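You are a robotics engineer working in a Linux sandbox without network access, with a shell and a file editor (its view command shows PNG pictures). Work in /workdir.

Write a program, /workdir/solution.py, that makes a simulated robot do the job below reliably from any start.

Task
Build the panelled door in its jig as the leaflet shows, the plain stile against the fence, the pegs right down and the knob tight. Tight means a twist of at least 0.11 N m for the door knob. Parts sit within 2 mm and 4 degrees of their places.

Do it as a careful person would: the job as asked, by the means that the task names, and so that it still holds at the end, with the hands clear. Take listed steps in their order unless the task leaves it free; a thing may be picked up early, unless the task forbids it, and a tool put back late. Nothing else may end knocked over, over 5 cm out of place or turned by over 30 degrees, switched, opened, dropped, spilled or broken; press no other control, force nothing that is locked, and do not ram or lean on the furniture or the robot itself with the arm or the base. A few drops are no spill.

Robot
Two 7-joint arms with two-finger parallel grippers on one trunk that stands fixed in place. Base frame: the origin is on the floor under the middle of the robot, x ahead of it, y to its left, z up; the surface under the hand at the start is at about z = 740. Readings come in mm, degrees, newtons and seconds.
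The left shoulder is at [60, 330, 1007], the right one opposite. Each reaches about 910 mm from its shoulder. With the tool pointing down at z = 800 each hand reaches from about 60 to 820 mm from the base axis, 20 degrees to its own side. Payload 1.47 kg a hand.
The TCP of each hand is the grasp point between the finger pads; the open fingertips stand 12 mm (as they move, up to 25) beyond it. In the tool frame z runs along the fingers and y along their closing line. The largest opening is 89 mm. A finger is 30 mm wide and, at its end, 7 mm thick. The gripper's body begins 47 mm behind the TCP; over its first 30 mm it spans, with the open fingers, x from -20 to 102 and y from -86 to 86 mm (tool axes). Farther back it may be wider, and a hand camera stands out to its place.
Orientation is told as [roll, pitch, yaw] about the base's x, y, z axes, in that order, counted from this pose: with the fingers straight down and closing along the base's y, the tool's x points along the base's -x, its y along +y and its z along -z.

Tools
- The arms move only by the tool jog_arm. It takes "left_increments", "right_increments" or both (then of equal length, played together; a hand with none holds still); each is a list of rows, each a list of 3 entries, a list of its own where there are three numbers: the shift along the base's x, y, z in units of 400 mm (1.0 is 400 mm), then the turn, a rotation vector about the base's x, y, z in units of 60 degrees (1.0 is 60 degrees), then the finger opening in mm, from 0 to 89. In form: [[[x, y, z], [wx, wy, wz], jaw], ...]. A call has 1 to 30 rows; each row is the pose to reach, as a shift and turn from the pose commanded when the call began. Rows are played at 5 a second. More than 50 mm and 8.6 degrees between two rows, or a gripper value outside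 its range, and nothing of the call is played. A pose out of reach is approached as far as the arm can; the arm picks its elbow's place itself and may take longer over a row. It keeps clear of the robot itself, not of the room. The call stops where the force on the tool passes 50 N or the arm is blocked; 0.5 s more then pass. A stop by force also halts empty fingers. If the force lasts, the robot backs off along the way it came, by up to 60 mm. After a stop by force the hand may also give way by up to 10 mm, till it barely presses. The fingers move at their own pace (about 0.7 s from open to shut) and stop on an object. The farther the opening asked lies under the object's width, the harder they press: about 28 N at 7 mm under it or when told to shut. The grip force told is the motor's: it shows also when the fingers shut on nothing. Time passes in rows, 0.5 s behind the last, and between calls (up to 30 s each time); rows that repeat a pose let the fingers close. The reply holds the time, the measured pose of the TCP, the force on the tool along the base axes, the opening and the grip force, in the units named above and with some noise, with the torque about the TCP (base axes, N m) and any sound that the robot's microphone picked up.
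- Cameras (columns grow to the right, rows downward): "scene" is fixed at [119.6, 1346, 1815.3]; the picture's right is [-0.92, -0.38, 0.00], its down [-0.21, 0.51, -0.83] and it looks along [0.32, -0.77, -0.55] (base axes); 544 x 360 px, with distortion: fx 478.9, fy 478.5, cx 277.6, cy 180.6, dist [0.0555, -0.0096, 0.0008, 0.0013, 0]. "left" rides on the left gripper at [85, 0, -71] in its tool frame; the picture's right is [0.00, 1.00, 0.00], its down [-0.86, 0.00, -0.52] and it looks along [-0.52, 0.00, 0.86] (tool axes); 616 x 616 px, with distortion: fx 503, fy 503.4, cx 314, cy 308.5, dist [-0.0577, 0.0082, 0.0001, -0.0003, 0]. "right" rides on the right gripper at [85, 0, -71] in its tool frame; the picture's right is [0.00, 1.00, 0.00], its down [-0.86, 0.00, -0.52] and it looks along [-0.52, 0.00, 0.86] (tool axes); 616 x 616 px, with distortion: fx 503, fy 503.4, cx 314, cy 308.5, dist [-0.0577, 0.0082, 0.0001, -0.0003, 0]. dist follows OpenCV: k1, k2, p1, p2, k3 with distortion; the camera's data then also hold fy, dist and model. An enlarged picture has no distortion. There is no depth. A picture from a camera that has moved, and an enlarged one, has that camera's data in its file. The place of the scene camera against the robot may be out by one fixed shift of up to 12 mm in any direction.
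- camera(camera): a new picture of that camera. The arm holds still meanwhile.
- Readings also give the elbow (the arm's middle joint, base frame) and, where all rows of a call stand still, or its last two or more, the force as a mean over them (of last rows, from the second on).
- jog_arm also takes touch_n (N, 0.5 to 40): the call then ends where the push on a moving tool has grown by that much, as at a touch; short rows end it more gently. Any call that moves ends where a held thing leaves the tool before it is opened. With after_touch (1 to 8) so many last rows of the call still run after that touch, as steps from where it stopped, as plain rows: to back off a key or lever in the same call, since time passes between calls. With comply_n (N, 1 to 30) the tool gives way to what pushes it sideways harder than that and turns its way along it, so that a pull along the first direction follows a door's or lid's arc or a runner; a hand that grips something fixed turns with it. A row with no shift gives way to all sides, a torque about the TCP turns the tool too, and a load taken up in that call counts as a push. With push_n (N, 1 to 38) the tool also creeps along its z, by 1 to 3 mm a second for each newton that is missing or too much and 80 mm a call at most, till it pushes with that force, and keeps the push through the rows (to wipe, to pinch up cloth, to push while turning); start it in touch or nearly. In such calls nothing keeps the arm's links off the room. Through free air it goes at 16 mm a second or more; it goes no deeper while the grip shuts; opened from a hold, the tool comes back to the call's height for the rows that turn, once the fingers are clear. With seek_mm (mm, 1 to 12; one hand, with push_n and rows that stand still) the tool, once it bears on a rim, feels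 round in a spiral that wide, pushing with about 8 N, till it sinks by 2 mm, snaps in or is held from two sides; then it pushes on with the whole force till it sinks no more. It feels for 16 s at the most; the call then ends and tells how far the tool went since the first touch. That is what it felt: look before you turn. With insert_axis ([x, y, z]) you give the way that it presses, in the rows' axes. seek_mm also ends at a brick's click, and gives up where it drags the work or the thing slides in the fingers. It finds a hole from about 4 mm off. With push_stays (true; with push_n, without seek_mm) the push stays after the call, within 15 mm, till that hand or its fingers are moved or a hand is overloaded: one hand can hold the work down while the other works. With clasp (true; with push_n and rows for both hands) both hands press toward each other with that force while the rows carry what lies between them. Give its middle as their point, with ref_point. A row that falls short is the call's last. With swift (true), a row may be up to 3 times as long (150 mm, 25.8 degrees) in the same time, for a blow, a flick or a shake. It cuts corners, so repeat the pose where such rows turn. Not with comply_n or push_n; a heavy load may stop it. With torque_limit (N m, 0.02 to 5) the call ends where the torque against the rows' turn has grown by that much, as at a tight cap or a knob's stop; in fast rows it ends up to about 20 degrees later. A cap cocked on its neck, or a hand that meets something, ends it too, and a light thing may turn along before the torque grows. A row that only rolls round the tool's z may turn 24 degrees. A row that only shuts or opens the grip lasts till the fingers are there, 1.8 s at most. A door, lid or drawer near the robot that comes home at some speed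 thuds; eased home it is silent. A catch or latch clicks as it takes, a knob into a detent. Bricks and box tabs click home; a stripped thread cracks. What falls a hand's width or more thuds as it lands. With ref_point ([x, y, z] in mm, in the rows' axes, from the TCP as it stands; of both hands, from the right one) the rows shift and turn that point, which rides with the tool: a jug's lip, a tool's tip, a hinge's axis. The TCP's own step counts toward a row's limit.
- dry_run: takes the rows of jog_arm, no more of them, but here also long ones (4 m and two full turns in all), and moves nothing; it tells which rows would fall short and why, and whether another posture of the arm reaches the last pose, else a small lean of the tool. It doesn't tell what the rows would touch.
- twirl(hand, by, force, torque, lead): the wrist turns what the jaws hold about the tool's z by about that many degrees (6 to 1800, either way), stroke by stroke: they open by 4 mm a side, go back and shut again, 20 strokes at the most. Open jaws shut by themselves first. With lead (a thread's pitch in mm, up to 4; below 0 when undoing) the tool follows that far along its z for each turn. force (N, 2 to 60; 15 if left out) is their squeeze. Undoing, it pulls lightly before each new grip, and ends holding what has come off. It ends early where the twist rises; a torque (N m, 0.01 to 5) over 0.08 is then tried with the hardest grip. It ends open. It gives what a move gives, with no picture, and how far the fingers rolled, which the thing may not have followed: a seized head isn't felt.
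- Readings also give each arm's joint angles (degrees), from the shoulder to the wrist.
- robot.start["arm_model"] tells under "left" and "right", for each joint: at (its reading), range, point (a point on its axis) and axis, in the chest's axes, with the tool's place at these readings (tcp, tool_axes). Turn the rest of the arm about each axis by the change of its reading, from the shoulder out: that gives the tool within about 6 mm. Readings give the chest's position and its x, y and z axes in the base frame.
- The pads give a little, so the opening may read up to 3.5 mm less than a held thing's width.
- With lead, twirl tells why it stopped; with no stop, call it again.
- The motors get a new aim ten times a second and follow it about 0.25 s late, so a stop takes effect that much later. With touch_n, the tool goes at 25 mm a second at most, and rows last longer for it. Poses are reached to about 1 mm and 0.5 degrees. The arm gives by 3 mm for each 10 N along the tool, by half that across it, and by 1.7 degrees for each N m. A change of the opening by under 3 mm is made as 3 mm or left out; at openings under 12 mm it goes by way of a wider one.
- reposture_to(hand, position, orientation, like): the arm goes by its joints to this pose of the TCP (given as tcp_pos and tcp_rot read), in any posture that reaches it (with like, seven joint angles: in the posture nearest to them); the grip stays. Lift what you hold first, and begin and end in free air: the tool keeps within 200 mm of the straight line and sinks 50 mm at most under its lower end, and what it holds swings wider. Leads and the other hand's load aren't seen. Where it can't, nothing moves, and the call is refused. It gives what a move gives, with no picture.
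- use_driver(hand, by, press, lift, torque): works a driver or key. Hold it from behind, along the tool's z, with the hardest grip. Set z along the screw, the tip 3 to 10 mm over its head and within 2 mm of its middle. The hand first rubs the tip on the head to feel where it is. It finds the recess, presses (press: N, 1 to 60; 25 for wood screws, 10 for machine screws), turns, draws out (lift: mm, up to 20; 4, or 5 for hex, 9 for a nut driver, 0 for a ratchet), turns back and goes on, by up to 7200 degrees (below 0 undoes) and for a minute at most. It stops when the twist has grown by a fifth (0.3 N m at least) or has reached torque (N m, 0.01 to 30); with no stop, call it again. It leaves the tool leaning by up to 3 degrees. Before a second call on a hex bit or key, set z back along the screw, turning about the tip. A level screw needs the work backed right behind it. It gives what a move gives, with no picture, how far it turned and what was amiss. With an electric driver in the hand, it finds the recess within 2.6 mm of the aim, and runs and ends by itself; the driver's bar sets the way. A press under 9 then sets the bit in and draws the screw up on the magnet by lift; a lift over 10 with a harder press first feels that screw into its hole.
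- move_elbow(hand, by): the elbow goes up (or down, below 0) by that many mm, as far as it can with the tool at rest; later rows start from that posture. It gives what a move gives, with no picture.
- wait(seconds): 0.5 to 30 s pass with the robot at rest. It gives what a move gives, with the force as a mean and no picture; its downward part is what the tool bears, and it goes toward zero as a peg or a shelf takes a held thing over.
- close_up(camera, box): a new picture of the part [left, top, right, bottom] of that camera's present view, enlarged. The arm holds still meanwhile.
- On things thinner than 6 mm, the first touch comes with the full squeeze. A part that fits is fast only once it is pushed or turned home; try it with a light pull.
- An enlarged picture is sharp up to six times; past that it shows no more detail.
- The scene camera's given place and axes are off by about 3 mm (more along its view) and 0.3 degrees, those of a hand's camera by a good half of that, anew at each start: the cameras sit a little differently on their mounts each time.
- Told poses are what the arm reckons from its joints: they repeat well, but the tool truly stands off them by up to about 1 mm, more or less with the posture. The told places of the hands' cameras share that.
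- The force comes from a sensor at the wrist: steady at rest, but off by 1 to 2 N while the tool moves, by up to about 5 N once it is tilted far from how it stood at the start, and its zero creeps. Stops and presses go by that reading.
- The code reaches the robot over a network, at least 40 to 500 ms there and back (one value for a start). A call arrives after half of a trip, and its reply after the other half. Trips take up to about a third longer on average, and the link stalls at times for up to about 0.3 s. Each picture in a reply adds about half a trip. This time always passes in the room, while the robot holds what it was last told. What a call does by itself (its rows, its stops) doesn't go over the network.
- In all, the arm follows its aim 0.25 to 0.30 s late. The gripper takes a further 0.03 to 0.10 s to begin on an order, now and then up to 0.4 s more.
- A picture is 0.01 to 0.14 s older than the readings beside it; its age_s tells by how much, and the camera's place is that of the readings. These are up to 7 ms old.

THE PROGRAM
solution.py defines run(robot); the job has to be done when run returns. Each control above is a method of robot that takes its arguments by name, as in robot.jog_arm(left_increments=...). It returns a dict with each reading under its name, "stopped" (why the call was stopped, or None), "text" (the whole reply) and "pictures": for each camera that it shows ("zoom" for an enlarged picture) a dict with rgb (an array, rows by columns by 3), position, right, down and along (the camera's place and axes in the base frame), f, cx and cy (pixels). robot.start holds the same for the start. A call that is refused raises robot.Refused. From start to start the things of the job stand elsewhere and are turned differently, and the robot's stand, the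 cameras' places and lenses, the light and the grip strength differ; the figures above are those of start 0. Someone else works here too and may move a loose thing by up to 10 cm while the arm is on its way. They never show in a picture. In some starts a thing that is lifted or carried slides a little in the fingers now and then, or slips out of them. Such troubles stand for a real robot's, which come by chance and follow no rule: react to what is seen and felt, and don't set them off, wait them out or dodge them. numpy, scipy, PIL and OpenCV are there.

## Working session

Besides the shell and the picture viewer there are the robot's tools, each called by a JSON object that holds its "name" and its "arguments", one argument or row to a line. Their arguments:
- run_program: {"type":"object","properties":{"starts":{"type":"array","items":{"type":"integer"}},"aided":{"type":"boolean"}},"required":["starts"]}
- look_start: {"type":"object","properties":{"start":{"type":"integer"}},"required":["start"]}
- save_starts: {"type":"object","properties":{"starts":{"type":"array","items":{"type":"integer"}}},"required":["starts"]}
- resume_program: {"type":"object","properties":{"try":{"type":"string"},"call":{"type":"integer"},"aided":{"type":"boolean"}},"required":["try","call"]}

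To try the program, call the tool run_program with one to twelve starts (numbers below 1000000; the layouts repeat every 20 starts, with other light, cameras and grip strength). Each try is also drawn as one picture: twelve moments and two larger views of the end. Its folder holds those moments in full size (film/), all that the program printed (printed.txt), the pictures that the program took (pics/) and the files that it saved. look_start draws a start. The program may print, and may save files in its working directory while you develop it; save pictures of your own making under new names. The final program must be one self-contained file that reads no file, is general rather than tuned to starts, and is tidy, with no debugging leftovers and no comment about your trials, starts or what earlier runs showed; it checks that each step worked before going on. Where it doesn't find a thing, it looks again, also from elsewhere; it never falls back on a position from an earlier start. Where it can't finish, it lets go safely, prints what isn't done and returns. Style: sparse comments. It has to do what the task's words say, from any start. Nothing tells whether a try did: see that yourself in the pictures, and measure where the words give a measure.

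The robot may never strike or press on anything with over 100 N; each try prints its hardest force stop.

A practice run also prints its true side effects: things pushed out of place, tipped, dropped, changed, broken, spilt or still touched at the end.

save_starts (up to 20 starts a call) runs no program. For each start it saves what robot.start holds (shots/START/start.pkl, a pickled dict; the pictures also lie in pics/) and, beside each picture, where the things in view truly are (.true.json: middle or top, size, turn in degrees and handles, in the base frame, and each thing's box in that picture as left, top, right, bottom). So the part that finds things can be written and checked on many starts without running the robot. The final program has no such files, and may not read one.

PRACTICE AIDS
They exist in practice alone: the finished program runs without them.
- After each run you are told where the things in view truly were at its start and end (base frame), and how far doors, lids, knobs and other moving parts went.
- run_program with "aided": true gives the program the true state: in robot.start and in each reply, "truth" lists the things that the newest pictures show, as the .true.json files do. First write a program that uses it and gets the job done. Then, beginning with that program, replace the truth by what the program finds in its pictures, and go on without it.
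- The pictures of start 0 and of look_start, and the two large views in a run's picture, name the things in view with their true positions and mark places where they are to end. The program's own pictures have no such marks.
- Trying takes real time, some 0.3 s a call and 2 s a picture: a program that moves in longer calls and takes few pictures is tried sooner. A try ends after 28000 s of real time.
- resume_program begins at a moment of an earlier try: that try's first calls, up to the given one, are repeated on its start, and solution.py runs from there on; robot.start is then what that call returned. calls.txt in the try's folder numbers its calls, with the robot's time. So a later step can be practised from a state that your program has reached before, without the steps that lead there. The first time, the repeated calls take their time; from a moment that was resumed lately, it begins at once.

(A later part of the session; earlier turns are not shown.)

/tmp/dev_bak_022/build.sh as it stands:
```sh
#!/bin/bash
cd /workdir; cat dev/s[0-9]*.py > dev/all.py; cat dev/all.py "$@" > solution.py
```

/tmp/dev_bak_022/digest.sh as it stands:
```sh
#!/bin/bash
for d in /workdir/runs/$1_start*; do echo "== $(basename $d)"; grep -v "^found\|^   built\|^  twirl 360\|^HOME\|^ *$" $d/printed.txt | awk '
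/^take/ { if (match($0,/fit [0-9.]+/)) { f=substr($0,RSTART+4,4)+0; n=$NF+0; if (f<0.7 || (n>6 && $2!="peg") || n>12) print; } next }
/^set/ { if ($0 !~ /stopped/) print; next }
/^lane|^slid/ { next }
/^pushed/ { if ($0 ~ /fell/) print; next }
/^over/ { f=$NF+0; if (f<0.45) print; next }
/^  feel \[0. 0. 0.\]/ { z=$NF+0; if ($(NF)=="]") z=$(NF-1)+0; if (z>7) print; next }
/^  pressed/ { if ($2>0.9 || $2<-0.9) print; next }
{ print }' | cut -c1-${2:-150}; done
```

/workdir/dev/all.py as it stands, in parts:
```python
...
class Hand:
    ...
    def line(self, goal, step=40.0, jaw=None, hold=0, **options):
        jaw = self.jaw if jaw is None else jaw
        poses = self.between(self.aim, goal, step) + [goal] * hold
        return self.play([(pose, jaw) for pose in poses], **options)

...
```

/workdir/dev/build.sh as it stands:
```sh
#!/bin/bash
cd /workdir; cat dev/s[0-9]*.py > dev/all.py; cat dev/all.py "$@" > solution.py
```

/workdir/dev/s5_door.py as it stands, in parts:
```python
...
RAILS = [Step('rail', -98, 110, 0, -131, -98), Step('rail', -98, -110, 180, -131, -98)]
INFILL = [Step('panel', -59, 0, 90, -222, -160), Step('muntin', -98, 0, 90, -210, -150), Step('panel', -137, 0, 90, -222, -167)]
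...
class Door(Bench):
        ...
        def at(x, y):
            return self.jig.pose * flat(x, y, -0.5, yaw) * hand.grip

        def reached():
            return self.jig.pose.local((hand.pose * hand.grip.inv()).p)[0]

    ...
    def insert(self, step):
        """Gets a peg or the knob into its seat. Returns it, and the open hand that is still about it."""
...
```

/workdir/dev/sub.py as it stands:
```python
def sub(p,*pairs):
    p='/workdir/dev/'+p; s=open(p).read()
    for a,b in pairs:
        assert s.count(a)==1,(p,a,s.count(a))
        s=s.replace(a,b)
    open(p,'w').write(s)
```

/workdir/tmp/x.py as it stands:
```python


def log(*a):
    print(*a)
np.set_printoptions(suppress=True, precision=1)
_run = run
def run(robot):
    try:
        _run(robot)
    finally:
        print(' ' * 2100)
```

```bash
cd /workdir; cat dev/s4_bench.py
```

```text
# ---------------------------------------------------------------- looking, travelling and handling

WIDTH = {'plain stile': 36, 'knob stile': 36, 'rail': 40, 'muntin': 32, 'panel': 58, 'peg': 10, 'knob': 30}
HOVER = 55.0

# A grip is the hand's pose in the thing's frame, the width between the pads and the opening to come down with.
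Grip = namedtuple('Grip', 'pose width opening cost')
Plan = namedtuple('Plan', 'cost hand thing grip goal')


def tips_at(point, R, gap):
    """The hand pose, turned as R, that has the middle of the fingertips' ends at this point."""
    return Pose(point + tip_depth(gap) * R[:, 2], R)


def flat_grips(thing):
    width, reach = WIDTH[thing.kind], int(thing.shape.boxes[0, 0, 1] - 25) // 16 * 16
    levels = (2, 5, 7.5) if thing.kind == 'panel' else (2.5, 6.5, 10.5, 14)
    for along, yaw, pitch, level in itertools.product(range(-reach, reach + 1, 16), (0, 180), (0, 10, -10, 20, -20), levels):
        pose = tips_at(vec(along, 0, level + 16 * abs(np.sin(np.radians(pitch)))), turn(yaw, pitch), width)
        yield pose, width, (along / 55) ** 2 + abs(pitch) / 10 + (level / 7) ** 2


def standing_grips(thing):
    width = WIDTH[thing.kind]
    for yaw, pitch, level in itertools.product(range(0, 360, 15), (0, 12, -12), (25, 30) if thing.kind == 'peg' else (13, 16)):
        yield tips_at(vec(0, 0, level), turn(yaw, pitch), width), width, abs(pitch) / 4 + level / 5


def lying_grips(thing):
    """A hand that leans to take it can then lean the other way to stand it up."""
    peg = thing.kind == 'peg'
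    level = thing.pose.inv() * Pose(thing.pose(20 * UP), turn(thing.pose.yaw, thing.pose.tilt - 90 if peg else 0))
    ways = [(yaw, 0) for yaw in range(0, 360, 90 if peg else 15)]
    ways += itertools.product((0, 180), (35, -35, 45, -45, 55, -55))
    dips = (3.4, 2, 0.5) if peg else (11, 7, 4)
    for (yaw, lean), aside, dip in itertools.product(ways, (0, 6, -6, 12, -12) if peg else (0, 6, -6), dips):
        R, width = turn(yaw, lean), 40 if peg and yaw % 180 else WIDTH[thing.kind]
        tips = turn(yaw) @ vec(aside + 3 * np.sign(lean), 0, -dip) - 16 * np.sign(lean) * R[:, 0]
        yield level * tips_at(tips, R, width), width, abs(lean) / 30 + abs(aside) / 8 + 1.5 * dips.index(dip) + (yaw % 180 > 0)


def grips(thing):
    """The ways to take a thing, the best first."""
    ways = (lying_grips if thing.lying else standing_grips if thing.round else flat_grips)(thing)
    return sorted((Grip(pose, width, width + play, cost + price) for pose, width, cost in ways for play, price in ((12, 0), (6, 1))),
                  key=lambda grip: grip.cost)


def upright(kind, spot):
    """The poses of a part that stands the right way up at this spot."""
    poses = [spot * flat(0, 0, 0, yaw) for yaw in range(0, 360, 30 if kind in ('peg', 'knob') else 180)]
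    return poses + [pose * Pose((0, 0, 40), turn(0, 180)) for pose in poses if kind == 'peg']


def laid_down(kind, spot):
    """The poses of a peg or the knob that lies at this spot."""
    return [settle(Thing(kind, Pose()).moved(spot.p, turn(yaw, lean)), []).pose
            for yaw in range(0, 360, 30) for lean in ((90,) if kind == 'peg' else (KNOB_LEAN, 90, 180))]


class Bench:
    """What lies where, and the two hands that work on it."""

    def __init__(self, robot):
        self.robot = robot
        self.hands = [Hand(robot, 'left'), Hand(robot, 'right')]
        self.things, self.jig, self.last_seen = [], None, None
        self.surveys = 0

    def others(self, *these):
        return [thing for thing in self.things if thing not in these]

    def loose(self, *kinds):
        return [thing for thing in self.things if thing.kind in (kinds or PARTS) and not thing.built]

    def count(self, kind):
        return sum(thing.kind == kind for thing in self.things)

    def missing(self):
        return [kind for kind, count in PARTS.items() if self.count(kind) < count]

    # Travelling

    def clear_height(self, hand, pose, jaw):
        """The pose, raised if need be till the hand and its load pass over everything on the bench."""
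        top = max([TABLE + 45] + [t.pose(corners(np.c_[t.shape.low, t.shape.high]))[:, 2].max()
                                  for t in self.others(hand.held) if t.kind != 'leaflet'])
        under = min(lowest(pose, hand_boxes(gap)) for gap in (jaw, hand.jaw)) - 8
        if hand.held:
            under = min(under, lowest(pose * hand.grip.inv(), hand.held.shape.boxes))
        return pose.raised(max(0, top + 10 - under))

    def passes(self, hand, poses, jaw):
        tall = Solids([t for t in self.things if t.kind == 'leaflet'])
        boxes = hand_boxes(max(jaw, hand.jaw))
        return all(tall.clearance(pose, boxes) > 6 and
                   (not hand.held or tall.clearance(pose * hand.grip.inv(), hand.held.shape.boxes) > 6) for pose in poses)

    def way(self, hand, goal, jaw):
        """Rows that lead up, across and down to goal, round the leaflet."""
        up, over = (self.clear_height(hand, pose, jaw) for pose in (hand.aim, goal))
        for back_up, back_over in sorted(itertools.product((0, 70, 150, 240), repeat=2), key=sum):
            vias = [pose.shifted(-back * unit((pose.p - hand.shoulder * (1, 0.5, 0)) * (1, 0.3, 0)))
                    for pose, back in ((up, back_up), (over, back_over)) if back]
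            across = hand.route(up, vias + [over], 30.0 if hand.held else 45.0)
            if self.passes(hand, across[1:-1], jaw) and hand.can_follow(across):
                rise = hand.between(hand.aim, up, 20.0) if up.p[2] > hand.aim.p[2] + 1 else []
                down = hand.between(over, goal, 20.0) if over.p[2] > goal.p[2] + 1 else []
                return [(pose, hand.jaw) for pose in rise] + [(pose, jaw) for pose in across + down + [goal]]
        return []

    def go(self, hand, goal, jaw):
        """Whether the hand got there. If it is stopped, it goes back a little along the way it came."""
        rows = self.way(hand, goal, jaw)
        stopped = hand.play(rows) if rows else 'no way'
        self.check_load(hand)
        log('go', hand.side, stopped, goal, hand.joints)
        if rows and stopped:
            here = np.argmin([np.linalg.norm(pose.p - hand.pose.p) + np.linalg.norm(rotvec(pose.R.T @ hand.pose.R)) for pose, _ in rows])
            hand.line(rows[max(here - 1, 0)][0], step=15.0)
        return not stopped

    def park(self, hand):
        """Takes the hand out to its side, and gives the arm a posture with room to every side."""
        home = flat(400, 480 * hand.sign, TABLE + 300, 150 * hand.sign)
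        jaw = hand.jaw if hand.held else OPEN
        arrived = self.go(hand, home, jaw)
        if not arrived:
            hand.line(hand.aim.at_height(max(hand.aim.p[2], TABLE + 200)))
        if not arrived or hand.cramped():
            hand.reposture(home)
        self.check_load(hand)
        if np.linalg.norm(hand.pose.p - home.p) > 20:
            raise Trouble('the %s arm cannot get out of the way' % hand.side)
        hand.parked = True

    def travel(self, hand, goal, jaw=None):
        jaw = hand.jaw if jaw is None else jaw
        other = self.hands[1 - self.hands.index(hand)]
        if not other.parked and (goal.p[1] * hand.sign < 260 or other.pose.p[1] * other.sign < 150):
            self.park(other)
        if hand.cramped() and not hand.held and not hand.parked:
            self.park(hand)
        if not self.go(hand, goal, jaw):
            self.park(hand)
            if not self.go(hand, goal, jaw):
                raise Trouble('the %s arm cannot get there' % hand.side)

    def check_load(self, hand):
        if hand.held and (hand.squeeze < 5 or abs(hand.gap - hand.width) > 5):
            thing, hand.held = hand.held, None
            thing.pose = Pose(hand.pose.p, thing.pose.R)
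            self.lose(thing, 'is no longer between the fingers')

    def lose(self, thing, how):
        if not thing.built:
            self.things.remove(thing)
            self.last_seen = thing.pose.p
        raise Trouble('the %s %s' % (thing.kind, how))

    # Looking

    def look_at(self, points, least, avoid=None):
        """A picture of the points from as nearly overhead as is easy, and from elsewhere than the view to avoid."""
        points = np.asarray(points, float)
        centre = (points.min(0) + points.max(0)) / 2
        solids, boxes, options = Solids(self.things), hand_boxes(OPEN), []
        for hand, yaw, slant, distance in itertools.product(self.hands, range(0, 360, 30), (0, 10, 22), least * vec(1, 1.2, 1.45, 1.8)):
            pose = eye_pose(centre, yaw, slant + 5, distance, 6)
            cost = (hand.strain(pose) + slant / 14 + distance / 90 + 25 * (1 - in_picture(pose, points))
                    + abs(hand.stretch(pose)[1] - hand.stretch(hand.aim)[1]) / 250
                    + np.linalg.norm(pose.p - hand.aim.p) / 600)
            if avoid is not None:
                cost += max(0, 110 - np.linalg.norm((pose(LENS) - avoid.eye)[:2])) / 15
            options.append((cost, len(options), hand, pose))
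        for cost, _, hand, pose in sorted(options):
            if np.isfinite(cost) and solids.clearance(pose, boxes) > 15:
                self.travel(hand, pose, OPEN)
                return hand.look()
        raise Trouble('there is no way to look at that place')

    def look_down(self, x, y, far):
        hand = self.hands[0 if y >= 0 else 1]
        poses = [eye_pose(vec(x - short, y, TABLE), yaw, slant, distance) for short in (0, 70, 140)
                 for distance in (far, 440) for slant in (0, 10, 20, 30) for yaw in (180, 90 * hand.sign)]
        self.travel(hand, min(poses, key=lambda pose: hand.strain(pose) + poses.index(pose) / 3), OPEN)
        return hand.look()

    def survey(self):
        """Goes over the whole bench, row by row, till everything is found; each time from other places."""
        views = [] if self.surveys else [hand.first_views[0] for hand in self.hands]
        middle = (self.jig.pose.p[1] if self.jig else 0) + (0, 0, 60, -60)[self.surveys % 4]
        far = (540, 540, 420, 470)[self.surveys % 4]
        self.surveys += 1
        for x in (570, 400, 720):
            views += [self.look_down(x, middle + y, far) for y in (480, 160, -480, -160)]
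            for kind, finder in (('jig', find_jig), ('leaflet', find_leaflet)):
                self.things += [] if self.count(kind) else filter(None, [finder(views)])
            self.jig = next((thing for thing in self.things if thing.kind == 'jig'), None)
            if self.jig:
                self.take_in(views)
                if self.count('leaflet') and not self.missing():
                    return

    def take_in(self, views):
        """Brings what is known up to date with these views."""
        for thing in self.loose():
            view = best_view(views, thing)
            if share_in_view(view, thing, self.others(thing)) > 0.9:
                seen = refine(thing, view, self.things)
                if seen.fit > 0.5:
                    thing.pose = seen.pose
                else:
                    log('gone', thing, '%.2f' % seen.fit)
                    self.things.remove(thing)
                    self.last_seen = thing.pose.p
        for finder, sort in ((find_flat, Flat), (find_turned, Turned)):
            kinds = [kind for kind in self.missing() if isinstance(SHAPES[kind], sort)]
            if sort is Flat and kinds and not self.count('rack'):
                kinds.append('rack')
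            for thing in finder(views, kinds, self.things) if kinds else []:
                if self.count(thing.kind) < PARTS.get(thing.kind, thing.fit > 0.7):
                    self.things.append(thing)
                    log('found', thing, '%.2f' % thing.fit)

    def search(self):
        """Looks for what is missing: from two sides around the place where it was lost, then everywhere."""
        near, self.last_seen = self.last_seen, None
        if near is not None and self.missing():
            around = near * (1, 1, 0) + [(x, y, TABLE + 15) for x in (-130, 0, 130) for y in (-130, 0, 130)]
            views = [self.look_at(around, 330)]
            self.take_in(views + [self.look_at(around, 330, avoid=views[0])])
        if self.missing():
            self.survey()

    # Handling

    def cost_at(self, hand, pose, grip, solids):
        """How awkward it is to come down on a thing that lies at pose."""
        at = pose * grip.pose
        cost = hand.strain(at, at.raised(HOVER)) if at.tilt < 62 else np.inf
        if np.isfinite(cost):
            boxes = hand_boxes(grip.opening)
            if lowest(at, BODY) < TABLE + 12 or lowest(at, boxes) < TABLE + 1.2:
                return np.inf
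            room = solids.clearance(at, boxes)
            if room < 1.2 or min(solids.clearance(at.raised(dz), boxes) for dz in (20, HOVER)) < 1.2:
                return np.inf
            cost += max(0, 8 - solids.clearance(at.raised(6), boxes)) / 3 + max(0, 2 - room) + (at.tilt / 45) ** 2
        return cost

    def plan(self, thing, goals):
        """The easiest way to take the thing to one of the goals."""
        solids = Solids(self.others(thing))
        best = Plan(np.inf, None, thing, None, None)
        for grip in grips(thing):
            if grip.cost >= best.cost:
                break
            for hand in self.hands:
                first = grip.cost + self.cost_at(hand, thing.pose, grip, solids)
                roll = hand.stretch(thing.pose * grip.pose)[1]
                for goal in goals if first < best.cost else ():
                    cost = first + abs(hand.stretch(goal * grip.pose)[1] - roll) / 250
                    if cost < best.cost:
                        cost += self.cost_at(hand, goal, grip, solids)
                        if cost < best.cost:
                            best = Plan(cost, hand, thing, grip, goal)
        return best

    def free_spots(self, thing, near, on_board=False):
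        """Level places with room to spare for the thing, the nearest to that point first."""
        others = self.others(thing)
        solids = Solids([other for other in others if other is not self.jig])
        (x0, y0, _), (x1, y1, _) = thing.shape.low - 20, thing.shape.high + 20
        ground = np.array(list(itertools.product(np.linspace(x0, x1, 24), np.linspace(y0, y1, 6), [0])))
        # What is round may roll, so it is kept well away from the bench's edge.
        spots = self.jig.pose([(x, y, 0) for x in range(-182 if thing.round else -222, 0, 20) for y in range(-480, 481, 20)])
        for spot, yaw in itertools.product(sorted(spots, key=lambda spot: np.linalg.norm(spot[:2] - near[:2])), (0, 90)):
            pose = flat(*spot, self.jig.pose.yaw + yaw)
            heights = support(others, pose(ground))
            pose = pose.at_height(heights[0])
            if (np.ptp(heights) < 1 and heights[0] < TABLE + 1 + BOARD * on_board
                    and self.jig.pose.local(pose(ground))[:, 0].min() > -280
                    and solids.clearance(pose, thing.shape.boxes) > (35 if thing.round else 18)):
                yield pose

    def pass_on(self, thing, goals=()):
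        """Puts the thing where it can be taken to one of the goals, or at least out in the open."""
        start = thing.pose
        log('pass on', thing)
        if self.plan(thing, [start]).hand:
            nears = [start.p, vec(self.jig.pose.p[0] - 222, 0)] + [goal.p for goal in goals[:1]]
            spots = [spot for near in nears for spot in
                     itertools.islice(self.free_spots(thing, near, bool(goals) and not thing.round), 0, 21, 7)]
            for placings in (upright, laid_down)[:1 + thing.lying]:
                plans = [plan for plan in (self.plan(thing, placings(thing.kind, spot)) for spot in spots) if plan.hand]
                costs = []
                for plan in plans:
                    thing.pose = plan.goal
                    after = goals if placings is upright else upright(thing.kind, flat(*plan.goal.p[:2], TABLE))
                    costs.append(plan.cost + min(self.plan(thing, after).cost if after else 0, 30))
                    thing.pose = start
                if plans:
                    return self.carry(plans[np.argmin(costs)])
        return self.drag(thing, self.way_out(thing))

    def way_out(self, thing):
        """The shift that leads the thing away from what hems it in."""
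        walls = Solids(self.others(thing), above=thing.pose(thing.shape.skin)[:, 2].min() + 2.5)
        now = self.jig.pose.local(thing.middle)
        options = []
        for heading, length in itertools.product(range(0, 360, 30), (15, 30, 50, 80)):
            shift = length * turn(thing.pose.yaw + heading)[:, 0]
            rooms = [walls.clearance(thing.pose.shifted(f * shift), thing.shape.boxes) for f in np.linspace(0, 1, 6)]
            x, y, _ = self.jig.pose.local(thing.middle + shift)
            if min(rooms) > min(rooms[0], 0) - 2 and min(now[0], -230) <= x <= max(now[0], 0) and abs(y) <= max(abs(now[1]), 480):
                options.append((length / 15 - min(rooms[-1], 22), *shift))
        if not options:
            raise Trouble('there is no way to take the %s' % thing.kind)
        return vec(*min(options)[1:])

    def drag(self, thing, shift):
        """Presses shut fingers on a thing that leaves them no room to grip, and draws it along."""
        top = vec(*thing.middle[:2], thing.middle[2] + WIDTH[thing.kind] / 2) if thing.round else thing.pose(vec(0, 0, thing.shape.high[2]))
        solids, options = Solids(self.others(thing)), []
        for hand, yaw in itertools.product(self.hands, range(0, 360, 30)):
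            at = tips_at(top, turn(thing.pose.yaw + yaw), 0)
            if solids.clearance(at, hand_boxes(0)) > 0.5 or not thing.round and solids.clearance(at.raised(3), hand_boxes(0)) > 0.5:
                options.append((hand.strain(at, at.shifted(shift)) + abs(np.sin(np.radians(yaw))), len(options), hand, at))
        cost, _, hand, at = min(options, default=(np.inf, 0, None, None))
        if not np.isfinite(cost):
            raise Trouble('there is no way to reach the %s' % thing.kind)
        self.travel(hand, at.raised(20), 0)
        touched = hand.line(at.raised(-6), step=3.0, touch_n=3.0)
        if touched:
            hand.line(hand.aim.shifted(shift), step=5.0, push_n=4.0 if thing.round else 12.0)
        log('drag', thing, shift, touched and touched[:10], hand.pose.p - at.p, hand.force)
        hand.line(hand.aim.at_height(at.p[2] + 25), step=5.0)
        self.lose(thing, 'has been drawn aside')

    def carry(self, plan):
        self.take(plan)
        self.set_down(plan.hand, plan.goal, plan.grip.opening)

    def take(self, plan, along=()):
        """Comes down on the thing and grips it. What the closer look corrects goes for the things along, too."""
        hand, thing, grip = plan.hand, plan.thing, plan.grip
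        self.travel(hand, (thing.pose * grip.pose).raised(HOVER), OPEN)
        view = hand.look()
        seen = refine(thing, view, self.things)
        if thing.round and seen.fit < 0.7:
            seen = max([seen] + find_turned([view], [thing.kind], self.others(thing)), key=lambda one: one.fit)
        shift, swing = seen.middle - thing.middle, np.linalg.norm(rotvec(seen.pose.R @ thing.pose.R.T))
        log('take', thing, hand.side, 'fit %.2f' % seen.fit, shift, grip.pose, grip.opening, '%.1f' % plan.cost)
        if seen.fit < 0.5:
            self.lose(thing, 'is not where it was')
        thing.pose = seen.pose
        if np.linalg.norm(shift) > (5 if along else 7) or swing > 12:
            raise Trouble('the %s has moved' % thing.kind)
        for other in along:
            other.pose = other.pose.shifted(shift * (1, 1, 0))
        at = thing.pose * grip.pose
        hand.line(at.raised(38), jaw=grip.opening, hold=2)
        if hand.line(at.raised(-1.5 * thing.lying), step=5.0, touch_n=4.0) and hand.pose.p[2] > at.p[2] + 1.5:
            log('came down', hand.pose, at)
            self.lose(thing, 'was in the way of the fingers')
        hand.line(hand.aim, jaw=max(grip.width - 10, 0))
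        hand.held, hand.width = thing, grip.width
        self.check_load(hand)
        # The fingers have centred it between them.
        seat, planned = hand.pose.inv() * thing.pose, grip.pose.inv()
        hand.grip = Pose((seat.p[0], planned.p[1], seat.p[2]), planned.R).inv()

    def release(self, hand, opening):
        thing, hand.held = hand.held, None
        thing.pose = hand.pose * hand.grip.inv()
        hand.line(hand.aim, jaw=opening, hold=1)

    def set_down(self, hand, goal, opening):
        """Lowers what the hand holds till it is borne, and lets go."""
        thing, at = hand.held, goal * hand.grip
        self.travel(hand, at.raised(12))
        stopped = hand.line(at.raised(-4), step=2.5, touch_n=3.5)
        self.check_load(hand)
        log('set', hand.held.kind, stopped and stopped[:12], np.round(hand.pose.p - at.p, 1), hand.force)
        self.release(hand, opening)
        thing.pose = goal.shifted((hand.pose.p - at.p) * (1, 1, 0))
        if thing.kind == 'peg' and goal.tilt > 170:
            thing.pose = flat(*thing.middle - 20 * UP)

    def put_aside(self, hand):
        """Sets what the hand holds down on a free spot, if it can."""
        thing, solids = hand.held, Solids(self.others(hand.held))
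        grip = Grip(hand.grip, hand.width, hand.width + 10, 0)
        goals = [goal for spot in itertools.islice(self.free_spots(thing, hand.pose.p), 0, 42, 7) for goal in upright(thing.kind, spot)]
        costs = [self.cost_at(hand, goal, grip, solids) + np.linalg.norm(rotvec(goal.R @ grip.pose.R @ hand.pose.R.T)) / 100 for goal in goals]
        if goals and np.isfinite(min(costs)):
            self.set_down(hand, goals[np.argmin(costs)], grip.opening)

    def let_go(self):
        """Lowers whatever is still held right where it is, and lifts the hands."""
        for hand in self.hands:
            if hand.held:
                thing = hand.held
                hand.line(hand.aim.at_height(TABLE + 20), step=5.0, touch_n=4.0)
                self.release(hand, hand.width + 10)
                self.things.remove(thing)
                self.last_seen = thing.pose.p
            elif hand.jaw < hand.gap - 3:
                hand.line(hand.aim, jaw=hand.gap + 6)
            if not hand.parked:
                hand.line(self.clear_height(hand, hand.aim, hand.jaw), step=15.0)
```

```bash
cd /workdir; cat dev/s5_door.py; cat dev/digest.sh
```

```text
# ---------------------------------------------------------------- the door

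# In the leaflet's order: the kind of part and its place (x, y, yaw) in the jig. A flat part is set down
# at x = start, slid in the fingers up to x = held_to, and pushed from there.
Step = namedtuple('Step', 'kind x y yaw start held_to', defaults=(0, None, None))
PLAIN_STILE = Step('plain stile', -18, 0, -90, -62, -56)
RAILS = [Step('rail', -98, 110, 0, -131, -98), Step('rail', -98, -110, 180, -131, -98)]
INFILL = [Step('panel', -59, 0, 90, -222, -160), Step('muntin', -98, 0, 90, -210, -150), Step('panel', -137, 0, 90, -222, -167)]
KNOB_STILE = Step('knob stile', -178, 0, 90, -212, -207)
FRAME = [PLAIN_STILE, *RAILS, *INFILL, KNOB_STILE]
PEGS = [Step('peg', x, y) for x in (-23, -173) for y in (-109, 109)]
KNOB = Step('knob', -180, 0)
SQUARING = Step('squaring up', 0, 0)
STEPS = [*FRAME, *PEGS, KNOB, SQUARING]

# How far above its seat a peg or the knob stands on the rim.
RIM = {'peg': 18.0, 'knob': 12.0}
PITCH, TIGHT = 1.0, 0.2
AROUND = [radius * turn(angle + 30 * ring)[:, 0] for ring, radius in enumerate((0, 1, 1.75, 2.1))
          for angle in range(0, 360 if radius else 1, 60)]


class Door(Bench):

    def __init__(self, robot):
        super().__init__(robot)
        self.done, self.tries, self.pushes = {}, Counter(), Counter()

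    def errors(self, part, step):
        """How far the part lies ahead of its place, to the left of it, and turned from it."""
        local = self.jig.pose.inv() * part.pose
        return local.p[0] - step.x, local.p[1] - step.y, wrap(local.yaw - step.yaw, 180 if step in INFILL else 360)

    def in_lane(self, part, step):
        ahead, aside, askew = self.errors(part, step)
        return (step.start - step.x - 110 < ahead < 3 and abs(aside) < 7 and abs(askew) < 4
                and part.pose.tilt < 1 and abs(part.pose.p[2] - TABLE - BOARD) < 2 and self.jig.pose.local(part.pose.p)[0] > -235)

    def is_home(self, part, step, slack=0.0):
        ahead, aside, askew = self.errors(part, step)
        return self.in_lane(part, step) and ahead > -1.0 - slack and abs(aside) < 3 + slack and abs(askew) < 1.5 + slack

    def fixed(self):
        return [self.jig, *self.done.values()]

    def look_at_jig(self):
        """Measures the jig and the parts on it in one picture."""
        view = self.look_at(self.jig.pose([(x, y, 12) for x in (15, -100, -190, -235) for y in (-140, 0, 140)
                                           if x > -200 or not y]), 280)
        seen = refine(self.jig, view, self.things)
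        if seen.fit < 0.4:
            raise Trouble('the jig is not to be seen')
        move = seen.pose * self.jig.pose.inv()
        for thing in self.things:
            if thing is self.jig or self.on_jig(thing):
                thing.pose = move * thing.pose
        for step, part in list(self.done.items()):
            if step in FRAME and step not in INFILL and len(outline(view, part, self.others(part), False)[0]) > 25:
                seen = refine(part, view, self.things, spans=(3, 1.6, 1, 1))
                log('   built', seen.kind, np.array(self.errors(seen, step)), '%.2f' % seen.fit)
                part.pose = seen.pose if seen.fit > 0.4 else part.pose
                covered = any(later in self.done and later.kind != step.kind for later in STEPS[STEPS.index(step):])
                if not covered and (seen.fit < 0.25 or not self.is_home(part, step, 0.7 if step is KNOB_STILE else 3)):
                    self.done.pop(step).built = False
        self.take_in([view])

    def on_jig(self, thing):
        x, y, _ = self.jig.pose.local(thing.pose(thing.shape.face)).T
        return ((-248 < x) & (x < 22) & (np.abs(y) < 155)).any()

    def fetch(self, kind, goals):
        """A plan that takes one of the loose parts to a goal; or, having put one where such a plan begins, None."""
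        parts = self.loose(kind)
        parts = [part for part in parts if self.on_jig(part) or not part.round and part.pose.p[2] > TABLE + 1] or parts
        plans = [plan for plan in (self.plan(part, goals) for part in parts if not part.lying) if plan.hand]
        if plans:
            return min(plans, key=lambda plan: plan.cost)
        parts.sort(key=lambda part: np.linalg.norm(part.pose.p - goals[0].p) - 300 * bool(self.plan(part, [part.pose]).hand))
        self.pass_on(parts[0], goals)
        return None

    # The frame

    def advance_part(self, step):
        part = next((part for part in self.loose(step.kind) if self.in_lane(part, step)), None)
        if part is None:
            goals = [self.jig.pose * flat(step.start, step.y, 0, step.yaw + half) for half in (0, 180)[:1 + (step in INFILL)]]
            plan = self.fetch(step.kind, goals)
            if plan:
                self.carry(plan)
        elif self.is_home(part, step):
            log('HOME', step.kind, np.array(self.errors(part, step)))
            part.built, self.done[step] = True, part
            return
        else:
            ahead, aside, askew = self.errors(part, step)
            side = self.lane(step) + (0, 0, 1.2, -1.2)[self.pushes[step] % 4] * (step is not PLAIN_STILE)
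            log('lane', step.kind, np.array([ahead, aside, askew]), '%.1f' % side)
            crooked = abs(step.y + aside - side) > 0.8
            stuck = self.pushes[step] and ahead < -2.5
            if step in RAILS or stuck or step.x + ahead < step.held_to - 2 and (step in INFILL or crooked):
                self.slide(part, step, side)
            if step not in RAILS:
                self.push(part, step)
        self.look_at_jig()

    def lane(self, step):
        """The y at which the part meets those that are already in."""
        if step is PLAIN_STILE or step in RAILS:
            return step.y
        ends = np.mean([self.jig.pose.local(self.done[rail].pose(vec(-70 if rail.y > 0 else 70, 0, 0)))[1] for rail in RAILS])
        return np.clip(0, ends - 0.4, ends + 0.4)

    def slide(self, part, step, side):
        """Grips the part where it lies and slides it toward the fence, feeling past corners that catch."""
        local = self.jig.pose.inv() * part.pose
        yaw = local.yaw - self.errors(part, step)[2]
        plan = self.plan(part, [part.pose])
        if not plan.hand:
            return self.drag(part, -20 * self.jig.pose.R[:, 0])
        hand = plan.hand
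        self.take(plan, along=self.fixed())

        def at(x, y):
            return self.jig.pose * flat(x, y, -0.5, yaw) * hand.grip

        def reached():
            return self.jig.pose.local((hand.pose * hand.grip.inv()).p)[0]

        lane, end = side, step.held_to + (3 if step in RAILS else 0)
        if local.p[0] > step.held_to:
            hand.line(at(step.held_to, local.p[1]), step=3.0, touch_n=25.0)
        hand.line(at(reached() - 2, side), step=2.0, touch_n=10.0)
        for attempt in range(10):
            idle = hand.moment[2]
            hand.line(at(end, side), step=3.0, touch_n=16.0 if step in RAILS else 8.0)
            self.check_load(hand)
            x = reached()
            if x > step.held_to - 2.5:
                break
            hand.line(at(x + 3.5, side), step=2.0)
            arm = hand.pose.p - (hand.pose * hand.grip.inv()).p
            twist = hand.moment[2] - idle + np.cross(arm, hand.force)[2] / 1000
            sideways = hand.force @ self.jig.pose.R[:, 1]
            log('  caught', '%.1f %.1f' % (x, reached()), hand.force, '%.2f' % twist)
            if reached() > x + 2.2:
                continue
            hand.line(at(x - 4, side), step=2.0)
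            if step in INFILL and abs(twist) > 0.1:
                side -= 0.7 * np.sign(twist)
            elif step in RAILS and abs(sideways) > 1.5:
                side += 1.0 * np.sign(sideways)
            else:
                side = lane + (1, -1, 2, -2)[attempt % 4]
            hand.line(at(x - 4, side), step=2.0)
        log('slid', part.kind, '%.1f' % reached(), hand.force)
        hand.line(Pose(hand.pose.p, hand.aim.R))
        self.release(hand, plan.grip.opening)
        local = self.jig.pose.inv() * part.pose
        part.pose = self.jig.pose * flat(*local.p[:2], 0, yaw)
        if local.p[0] < step.held_to - 3:
            raise Trouble('the %s does not slide in' % part.kind)
        return None

    def push(self, part, step):
        """Pushes the part home with both fingers, wide apart, so that it stays square."""
        half = WIDTH[part.kind] / 2
        rear = self.jig.pose.local(part.pose([(x, y, 0) for x in (-55, 55) for y in (-half, half)]))[:, 0].min()
        # The panels and the muntin have play in their grooves, so only the first of them is pushed to a stop.
        firm = step not in INFILL[1:]

        def behind(x, yaw, pitch):
            R = turn(0, -pitch) @ turn(yaw)
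            return self.jig.pose * tips_at(vec(x, 0, 2) + 14.8 * (2 * R[2, 0] * np.sign(R[2, 0]) * UP - turn(0, -pitch)[:, 0]), R, OPEN)

        solids, options = Solids(self.others(part)), []
        for hand, yaw, pitch in itertools.product(self.hands, (0, 180), (0, 8, 16)):
            first, last = behind(rear - 7, yaw, pitch), behind(step.x - half + 9 * firm, yaw, pitch)
            room = min(solids.clearance(pose, hand_boxes(OPEN)) for pose in (first, behind(step.x - half - 2, yaw, pitch), first.raised(30)))
            cost = hand.strain(first, last) + pitch / 6 + np.linalg.norm(first.p - hand.aim.p) / 800
            options.append((cost if room > 1.2 else np.inf, len(options), hand, first, last))
        cost, _, hand, first, last = min(options)
        if not np.isfinite(cost):
            raise Trouble('there is no way to push the %s' % part.kind)
        self.travel(hand, first.raised(24), OPEN)
        if hand.line(first, step=5.0, touch_n=4.0) and hand.pose.p[2] > first.p[2] + 2:
            self.lose(part, 'was in the way of the fingers')
        stopped = hand.line(last, step=4.0, touch_n=min(14.0 + 4 * self.pushes[step], 26.0))
        self.pushes[step] += 1
        short = (last.p - hand.pose.p) @ self.jig.pose.R[:, 0] - 9 * firm
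        log('pushed', part.kind, hand.side, '%.1f' % short, hand.force, stopped and stopped[:10])
        hand.line(Pose(hand.pose.p - 5 * self.jig.pose.R[:, 0], hand.aim.R), step=3.0)
        local = self.jig.pose.inv() * part.pose
        part.pose = self.jig.pose * flat(step.x - max(short, 0), local.p[1], 0, local.yaw - self.errors(part, step)[2])

    # Pegs and knob

    def seat(self, step):
        """The stile that takes this peg or the knob, and the point of it on which that comes to stand."""
        stile = self.done[PLAIN_STILE if step.x > -100 else KNOB_STILE]
        points = [STUD] if step is KNOB else [vec(x, y, 0) for x, y, _ in stile.shape.holes]
        return stile, min(points, key=lambda point: abs(self.jig.pose.local(stile.pose(point))[1] - step.y))

    def bring(self, step):
        """Takes a peg or the knob over its seat. Returns the hand, and its pose for the thing right down."""
        stile, point = self.seat(step)
        goals = upright(step.kind, flat(*stile.pose(point)))[:12]
        plan = self.fetch(step.kind, goals)
        if not plan:
            return None, None
        hand, thing = plan.hand, plan.thing
        self.take(plan)
        self.travel(hand, (plan.goal * hand.grip).raised(RIM[step.kind] + 24))
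        view = hand.look()
        thing.pose = hand.pose * hand.grip.inv()
        held = refine(thing, view, self.things, vec(0.7, FAST, 4, FAST, 3, FAST), frame=hand.pose.R)
        seen = refine(stile, view, self.things, SHIFT, spans=(3, 1.6, 1, 1))
        log('over', step.kind, 'stile', seen.pose.p - stile.pose.p, '%.2f' % seen.fit, 'held', hand.pose.R.T @ (held.pose.p - thing.pose.p), '%.1f %.2f' % (held.pose.tilt, held.fit))
        if held.fit > 0.4 and np.linalg.norm(held.pose.p - thing.pose.p) > 1.5:
            hand.grip = held.pose.inv() * hand.pose
        if seen.fit < 0.4:
            raise Trouble('the %s is not where it was' % stile.kind)
        seat = Thing('stud', Pose(seen.pose(point), seen.pose.R))
        if step is KNOB:
            stud = refine(seat, view, (), vec(3, FAST, FAST, FAST, FAST, FAST), (3, 1.6, 1, 1), seen.pose.R)
            log('  stud', stud.pose.p - seat.pose.p, '%.2f' % stud.fit)
            seat = stud if stud.fit > 0.4 else seat
        return hand, Pose(seat.pose.p, plan.goal.R) * hand.grip

    def feel_in(self, hand, home):
        """Lowers the peg or knob into its seat and lets go. Where it meets the rim, it tries the places round about."""
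        thing = hand.held
        rim, pitch = RIM[thing.kind], 2.2 if thing.kind == 'peg' else 1.1
        for offset in AROUND:
            aim = home.shifted(pitch * offset)
            hand.line(aim.raised(rim + 4), step=3.0, touch_n=4.0)
            hand.line(aim.raised(-3), step=2.5, touch_n=4.0)
            log('  feel', pitch * offset, hand.pose.p - home.p)
            if hand.pose.p[2] > home.p[2] + rim - 3:
                # A twist under light pressure lets a chamfer slide.
                foot = Pose(hand.pose.p - 3 * UP, aim.R) * hand.grip.inv()
                hand.play([(foot * flat(0, 0, 0, twist) * hand.grip, hand.jaw) for twist in (0, 6, 12, 18, 12, 6, 0)])
                hand.line(hand.aim.raised(3))
                log('  twist', hand.pose.p - home.p)
                if hand.pose.p[2] < home.p[2] + rim - 1.8:
                    hand.line(aim.raised(-3), step=2.5, touch_n=4.0)
            self.check_load(hand)
            height = hand.pose.p[2] - home.p[2]
            if height < rim - 3:
                if thing.kind == 'knob' and height < THREAD - 3:
                    break
                self.release(hand, WIDTH[thing.kind] + 12)
                thing.pose = flat(*thing.pose.p)
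                return thing
            hand.line(hand.aim.at_height(home.p[2] + max(height, rim) + 4))
        raise Trouble('the %s does not find its seat' % thing.kind)

    def press_on(self, hand, thing, force):
        """Presses on top of the thing with shut fingers, and so feels how high it stands."""
        top = tips_at(thing.pose(thing.shape.high * UP), hand.aim.R, 0)
        hand.line(top.raised(8), step=10.0)
        hand.line(hand.aim, jaw=0)
        touched = hand.line(top.raised(-22), step=2.5, touch_n=force)
        sunk = top.p[2] - hand.pose.p[2] + 3 * np.sin(np.radians(top.tilt))
        hand.line(hand.aim.raised(15))
        if not touched:
            self.lose(thing, 'is not under the fingers')
        thing.pose = thing.pose.raised(-sunk)

    def insert(self, step):
        """Gets a peg or the knob into its seat. Returns it, and the open hand that is still about it."""
        stile, point = self.seat(step)
        for part in self.loose(step.kind):
            x, y, z = part.pose.p - stile.pose(point)
            if not part.lying and np.hypot(x, y) < 6 and z < RIM[step.kind] - 3:
                plan = self.plan(part, [part.pose])
                if not plan.hand:
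                    raise Trouble('there is no way to reach the %s' % part.kind)
                self.take(plan)
                self.release(plan.hand, plan.grip.opening)
                return part, plan.hand
        hand, home = self.bring(step)
        return hand and self.feel_in(hand, home), hand

    def fit_peg(self, step):
        peg, hand = self.insert(step)
        for force in (8.0, 30.0) if peg else ():
            self.press_on(hand, peg, force)
            log('  pressed', '%.1f' % (peg.pose.p[2] - TABLE - BOARD))
            if abs(peg.pose.p[2] - TABLE - BOARD) < 1.5:
                peg.built, self.done[step] = True, peg
                return
        if peg:
            raise Trouble('the peg does not go right down')

    def fit_knob(self, step):
        knob, hand = self.insert(step)
        if not knob:
            return
        stile, point = self.seat(step)
        axis = vec(*knob.pose.p[:2], stile.pose(point)[2])
        height, stopped = min(knob.pose.p[2] - axis[2], THREAD), None
        for _ in range(10):
            # The hand wanders as it twirls, so it is set back over the stud for each turn.
            hand.line(tips_at(axis + (12 + max(height, 0)) * UP, turn(hand.aim.yaw), WIDTH['knob']), step=4.0)
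            rolled, stopped = hand.twirl(360, force=15, torque=TIGHT, lead=PITCH)
            height -= PITCH * rolled / 360
            log('  twirl', rolled, stopped, hand.pose.p - axis)
            if stopped:
                break
        knob.pose = flat(*axis + THREAD * UP)
        self.press_on(hand, knob, 5.0)
        log('  knob', '%.1f' % (knob.pose.p[2] - axis[2]))
        if 'torque' not in (stopped or '') or knob.pose.p[2] > axis[2] + 1.5:
            raise Trouble('the knob is not tight yet')
        knob.built, self.done[step] = True, knob

    def square_up(self, step):
        """Tightening the knob shifts the door, so it is nudged sideways by the knob and pushed home again."""
        stile, knob = self.done[KNOB_STILE], self.done[KNOB]
        self.look_at_jig()
        ahead, aside, askew = self.errors(stile, KNOB_STILE)
        rails = np.mean([self.errors(self.done[rail], rail)[1] for rail in RAILS])
        log('square', np.array([ahead, aside, askew, rails]))
        if max(abs(aside), abs(rails), 2.3 * abs(askew) - ahead) < min(0.7 + 0.2 * self.tries[step], 1.8):
            self.done[step] = stile
            return
        aside = (aside + rails) / 2
        if abs(aside) > 0.5:
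            knob.pose = flat(*stile.pose(STUD))
            options = [(hand, tips_at(knob.pose(12 * UP), turn(self.jig.pose.yaw + yaw), WIDTH['knob']))
                       for hand in self.hands for yaw in (0, 180)]
            hand, at = min(options, key=lambda pair: pair[0].strain(pair[1]) + np.linalg.norm(pair[0].aim.p - pair[1].p) / 500)
            self.travel(hand, at.raised(HOVER), OPEN)
            seen = refine(knob, hand.look(), self.things)
            log('  nudge', seen.pose.p - knob.pose.p, '%.2f' % seen.fit)
            at = at.shifted((seen.pose.p - knob.pose.p) * (seen.fit > 0.5) - (aside + 0.6 * np.sign(aside)) * self.jig.pose.R[:, 1])
            hand.line(at.raised(38), jaw=44, hold=2)
            if not hand.line(at, step=5.0, touch_n=4.0):
                # The jaws stay wider than the knob, so that they cannot undo it.
                hand.line(at, jaw=WIDTH['knob'] + 1.2, hold=1)
                hand.line(at, jaw=44, hold=1)
        self.push(stile, KNOB_STILE)

    def undone(self):
        return [step for step in STEPS if step not in self.done]

    def work(self):
        """Takes the next step a stage further."""
        step = self.undone()[0]
        strays = [part for part in self.loose() if self.on_jig(part) and part.kind != step.kind]
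        if step is SQUARING:
            self.square_up(step)
        elif not self.loose(step.kind):
            self.tries[step] += 3
            raise Trouble('no %s is to be seen' % step.kind)
        elif strays:
            self.pass_on(strays[0])
        else:
            (self.advance_part if step in FRAME else self.fit_peg if step in PEGS else self.fit_knob)(step)

    def build(self):
        trouble = None
        while self.undone():
            step = self.undone()[0]
            self.tries[step] += 1
            if self.tries[step] > 18:
                raise GiveUp(trouble or 'the %s does not go in' % step.kind)
            try:
                for hand in self.hands:
                    if hand.held:
                        self.put_aside(hand)
                if trouble:
                    self.let_go()
                if step is not SQUARING and (self.last_seen is not None or not self.loose(step.kind)):
                    self.search()
                if trouble and self.jig and step is not SQUARING:
                    self.look_at_jig()
                trouble = None
                self.work()
            except Trouble as why:
                trouble = why
                print('Trying again: %s.' % why)


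def run(robot):
    door = Door(robot)
    try:
        door.build()
        print('The door is built.')
    except (GiveUp, robot.Refused) as why:
        print('Not finished: %s. Not done: %s.' % (why, ', '.join(step.kind for step in door.undone())))
        door.let_go()
    for hand in door.hands:
        try:
            door.park(hand)
        except Trouble as why:
            print('At the end, %s.' % why)
#!/bin/bash
for d in /workdir/runs/$1_start${3:-*}; do echo "== $(basename $d)"; grep -v "^   built\|^  twirl 360\|^HOME\|^ *$\|^go [a-z]* None" $d/printed.txt | awk '
/^found/ { if (!started) next }
/^take/ { started=1; if (match($0,/fit [0-9.]+/)) { f=substr($0,RSTART+4,4)+0; n=$NF+0; if (f<0.7 || (n>7 && $2!="peg") || n>12 || $0 !~ /^take[^|]*\|[^,]*, tilt 0.0/) print; } next }
/^set/ { if ($0 !~ /stopped/) print; next }
/^lane|^slid/ { next }
/^reposture/ { r++; next }
/^pushed/ { if ($0 ~ /fell/) print; next }
/^over/ { f=$NF+0; if (f<0.45) print; next }
/^  feel \[0. 0. 0.\]/ { z=$NF+0; if ($(NF)=="]") z=$(NF-1)+0; if (z>7) print; next }
/^  pressed/ { if ($2>0.9 || $2<-0.9) print; next }
/^  stud/ { if ($NF<0.5) print; next }
/^  twirl.*torque asked/ { next }
{ print }
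END { print "repostures", r+0 }' | cut -c1-${2:-150}; done
```

```bash
cd /workdir; ls runs | tail -8; ls runs/023_start14; grep -n "caught\|slid\|lane\|pushed\|HOME" runs/023_start14/printed.txt | cut -c1-170; grep -c caught runs/02[23]*/printed.txt
```

```text
022_start8
022_start9
023_start12
023_start13
023_start14
023_start15
023_start7
023_start9
calls.txt
film
film.png
pics
printed.txt
solution.py
29:lane plain stile [-43.6  -2.5   0. ] 0.0
33:slid plain stile -57.6 [-1.1  0.6  1.9]
35:pushed plain stile right -0.3 [-1.5  1.1  0. ] stopped in
39:HOME plain stile [0.  0.2 0. ]
46:lane rail [-32.6  -1.1   0. ] 110.0
49:slid rail -97.6 [-6.6  1.4  6.4]
52:HOME rail [ 0.3 -0.6  0. ]
63:lane rail [-33.6  -0.3  -0.5] -110.0
66:slid rail -97.3 [-3.8  1.3  2.1]
70:HOME rail [ 0.7 -0.  -0. ]
79:lane panel [-162.6    0.2   -0.2] 0.0
82:slid panel -160.2 [-0.3 -0.7  3.1]
84:pushed panel left -1.1 [-0.5  0.4  0.9] stopped in
89:HOME panel [ 0.  -0.2  0. ]
100:lane muntin [-111.6    0.9   -0.2] 0.0
104:  caught -173.2 -174.3 [-7.7 -2.4  3.9] 0.64
105:  caught -174.8 -174.3 [-5.4 -2.7  5.1] 0.54
106:  caught -172.7 -173.2 [-7.4 -2.5  6.8] -0.69
107:  caught -174.9 -174.3 [-5.  -1.4  6.2] -0.29
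108:  caught -174.1 -174.4 [-6.6 -3.9  8. ] 0.42
109:  caught -173.0 -173.2 [-5.8 -3.1  6.6] -0.59
110:  caught -174.2 -174.2 [-5.6 -2.6  6.2] -0.36
111:  caught -173.9 -173.9 [-5.7 -1.1  5.4] 0.39
112:  caught -173.1 -173.6 [-6.  -2.5  6.7] -0.64
113:  caught -174.0 -174.1 [-6.2 -2.1  7.3] 0.42
114:slid muntin -176.6 [0.9 1.1 5.4]
115:Trying again: the muntin does not slide in.
121:lane muntin [-79.1  -1.3  -0.2] 0.0
131:lane muntin [-79.4  -6.   -0.2] 0.0
135:  caught -173.9 -174.8 [-6.8 -2.   3.9] 0.41
136:  caught -175.1 -174.3 [-5.7 -0.6  4.3] 0.48
137:  caught -174.0 -174.1 [-6.1 -2.1  3.8] 0.47
138:slid muntin -150.3 [-1.4  1.1  3.8]
140:pushed muntin right 0.0 [0.  0.4 0.1] None
147:HOME muntin [-0.3  1.7  0.1]
158:lane panel [-85.3   1.7  -0.5] 1.7
161:  caught -190.3 -186.5 [-1.8 -0.1  3.9] -0.03
162:slid panel -167.5 [-1.7  0.3  3.7]
164:pushed panel left 0.5 [-1.1  0.   0.7] None
169:HOME panel [-0.5  1.6  0. ]
182:lane knob stile [-33.6   0.9  -0.3] 1.3
184:pushed knob stile left 14.4 [-2.3 -0.4  0.8] stopped in
191:lane knob stile [-11.6   1.3   3.9] 2.9
195:slid knob stile -208.1 [-1.3  0.1  2.7]
197:pushed knob stile right -0.1 [-14.7  -4.3   3.3] None
203:HOME knob stile [0.1 2.6 0.1]
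258:pushed knob stile left -1.0 [-15.1   1.3   7. ] None
runs/022_start10/printed.txt:0
runs/022_start11/printed.txt:0
runs/022_start12/printed.txt:7
runs/022_start13/printed.txt:0
runs/022_start7/printed.txt:1
runs/022_start8/printed.txt:0
runs/022_start9/printed.txt:0
runs/023_start12/printed.txt:2
runs/023_start13/printed.txt:0
runs/023_start14/printed.txt:14
runs/023_start15/printed.txt:1
runs/023_start7/printed.txt:0
runs/023_start9/printed.txt:1
```

View /workdir/start0/pics/000_scene.png

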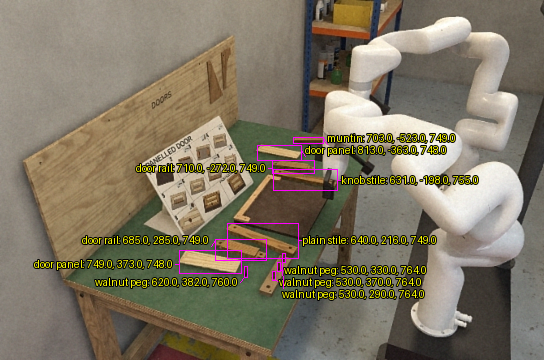

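```bash
cd /workdir; cat > tmp/t.py <<'EOF'
import sys; sys.path.insert(0,'dev')
from sub import sub
sub('s5_door.py',
("""        for attempt in range(10):
            idle = hand.moment[2]
            hand.line""","""        idle = hand.moment[2]
        for attempt in range(10):
            hand.line"""),
("""            if reached() > x + 2.2:
                continue
            hand.line(at(x - 4, side), step=2.0)
            if step in INFILL and abs(twist) > 0.1:
                side -= 0.7 * np.sign(twist)
            elif step in RAILS and abs(sideways) > 1.5:
                side += 1.0 * np.sign(sideways)
            else:
                side = lane + (1, -1, 2, -2)[attempt % 4]
""","""            one_end = step in INFILL and abs(twist) > 0.1
            if one_end and reached() < x + 2.2:
                # The free end has gone in ahead, so the caught one can be drawn off its corner under pressure.
                hand.line(at(x + 4, side - 1.6 * np.sign(twist)), step=1.0)
                side -= 0.6 * np.sign(twist)
                log('  drawn', '%.1f' % reached(), hand.force, hand.moment[2] - idle)
            if reached() > x + 2.2 + 0.5 * one_end:
                continue
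            hand.line(at(x - 4, side), step=2.0)
            if step in RAILS and abs(sideways) > 1.5:
                side += np.sign(sideways)
            elif not one_end:
                side = lane + (1, -1, 2, -2)[attempt % 4]
"""))
EOF
python tmp/t.py; dev/build.sh tmp/x.py; cat dev/sub.py
```

```text
def sub(p,*pairs):
    p='/workdir/dev/'+p; s=open(p).read()
    for a,b in pairs:
        assert s.count(a)==1,(p,a,s.count(a))
        s=s.replace(a,b)
    open(p,'w').write(s)
```

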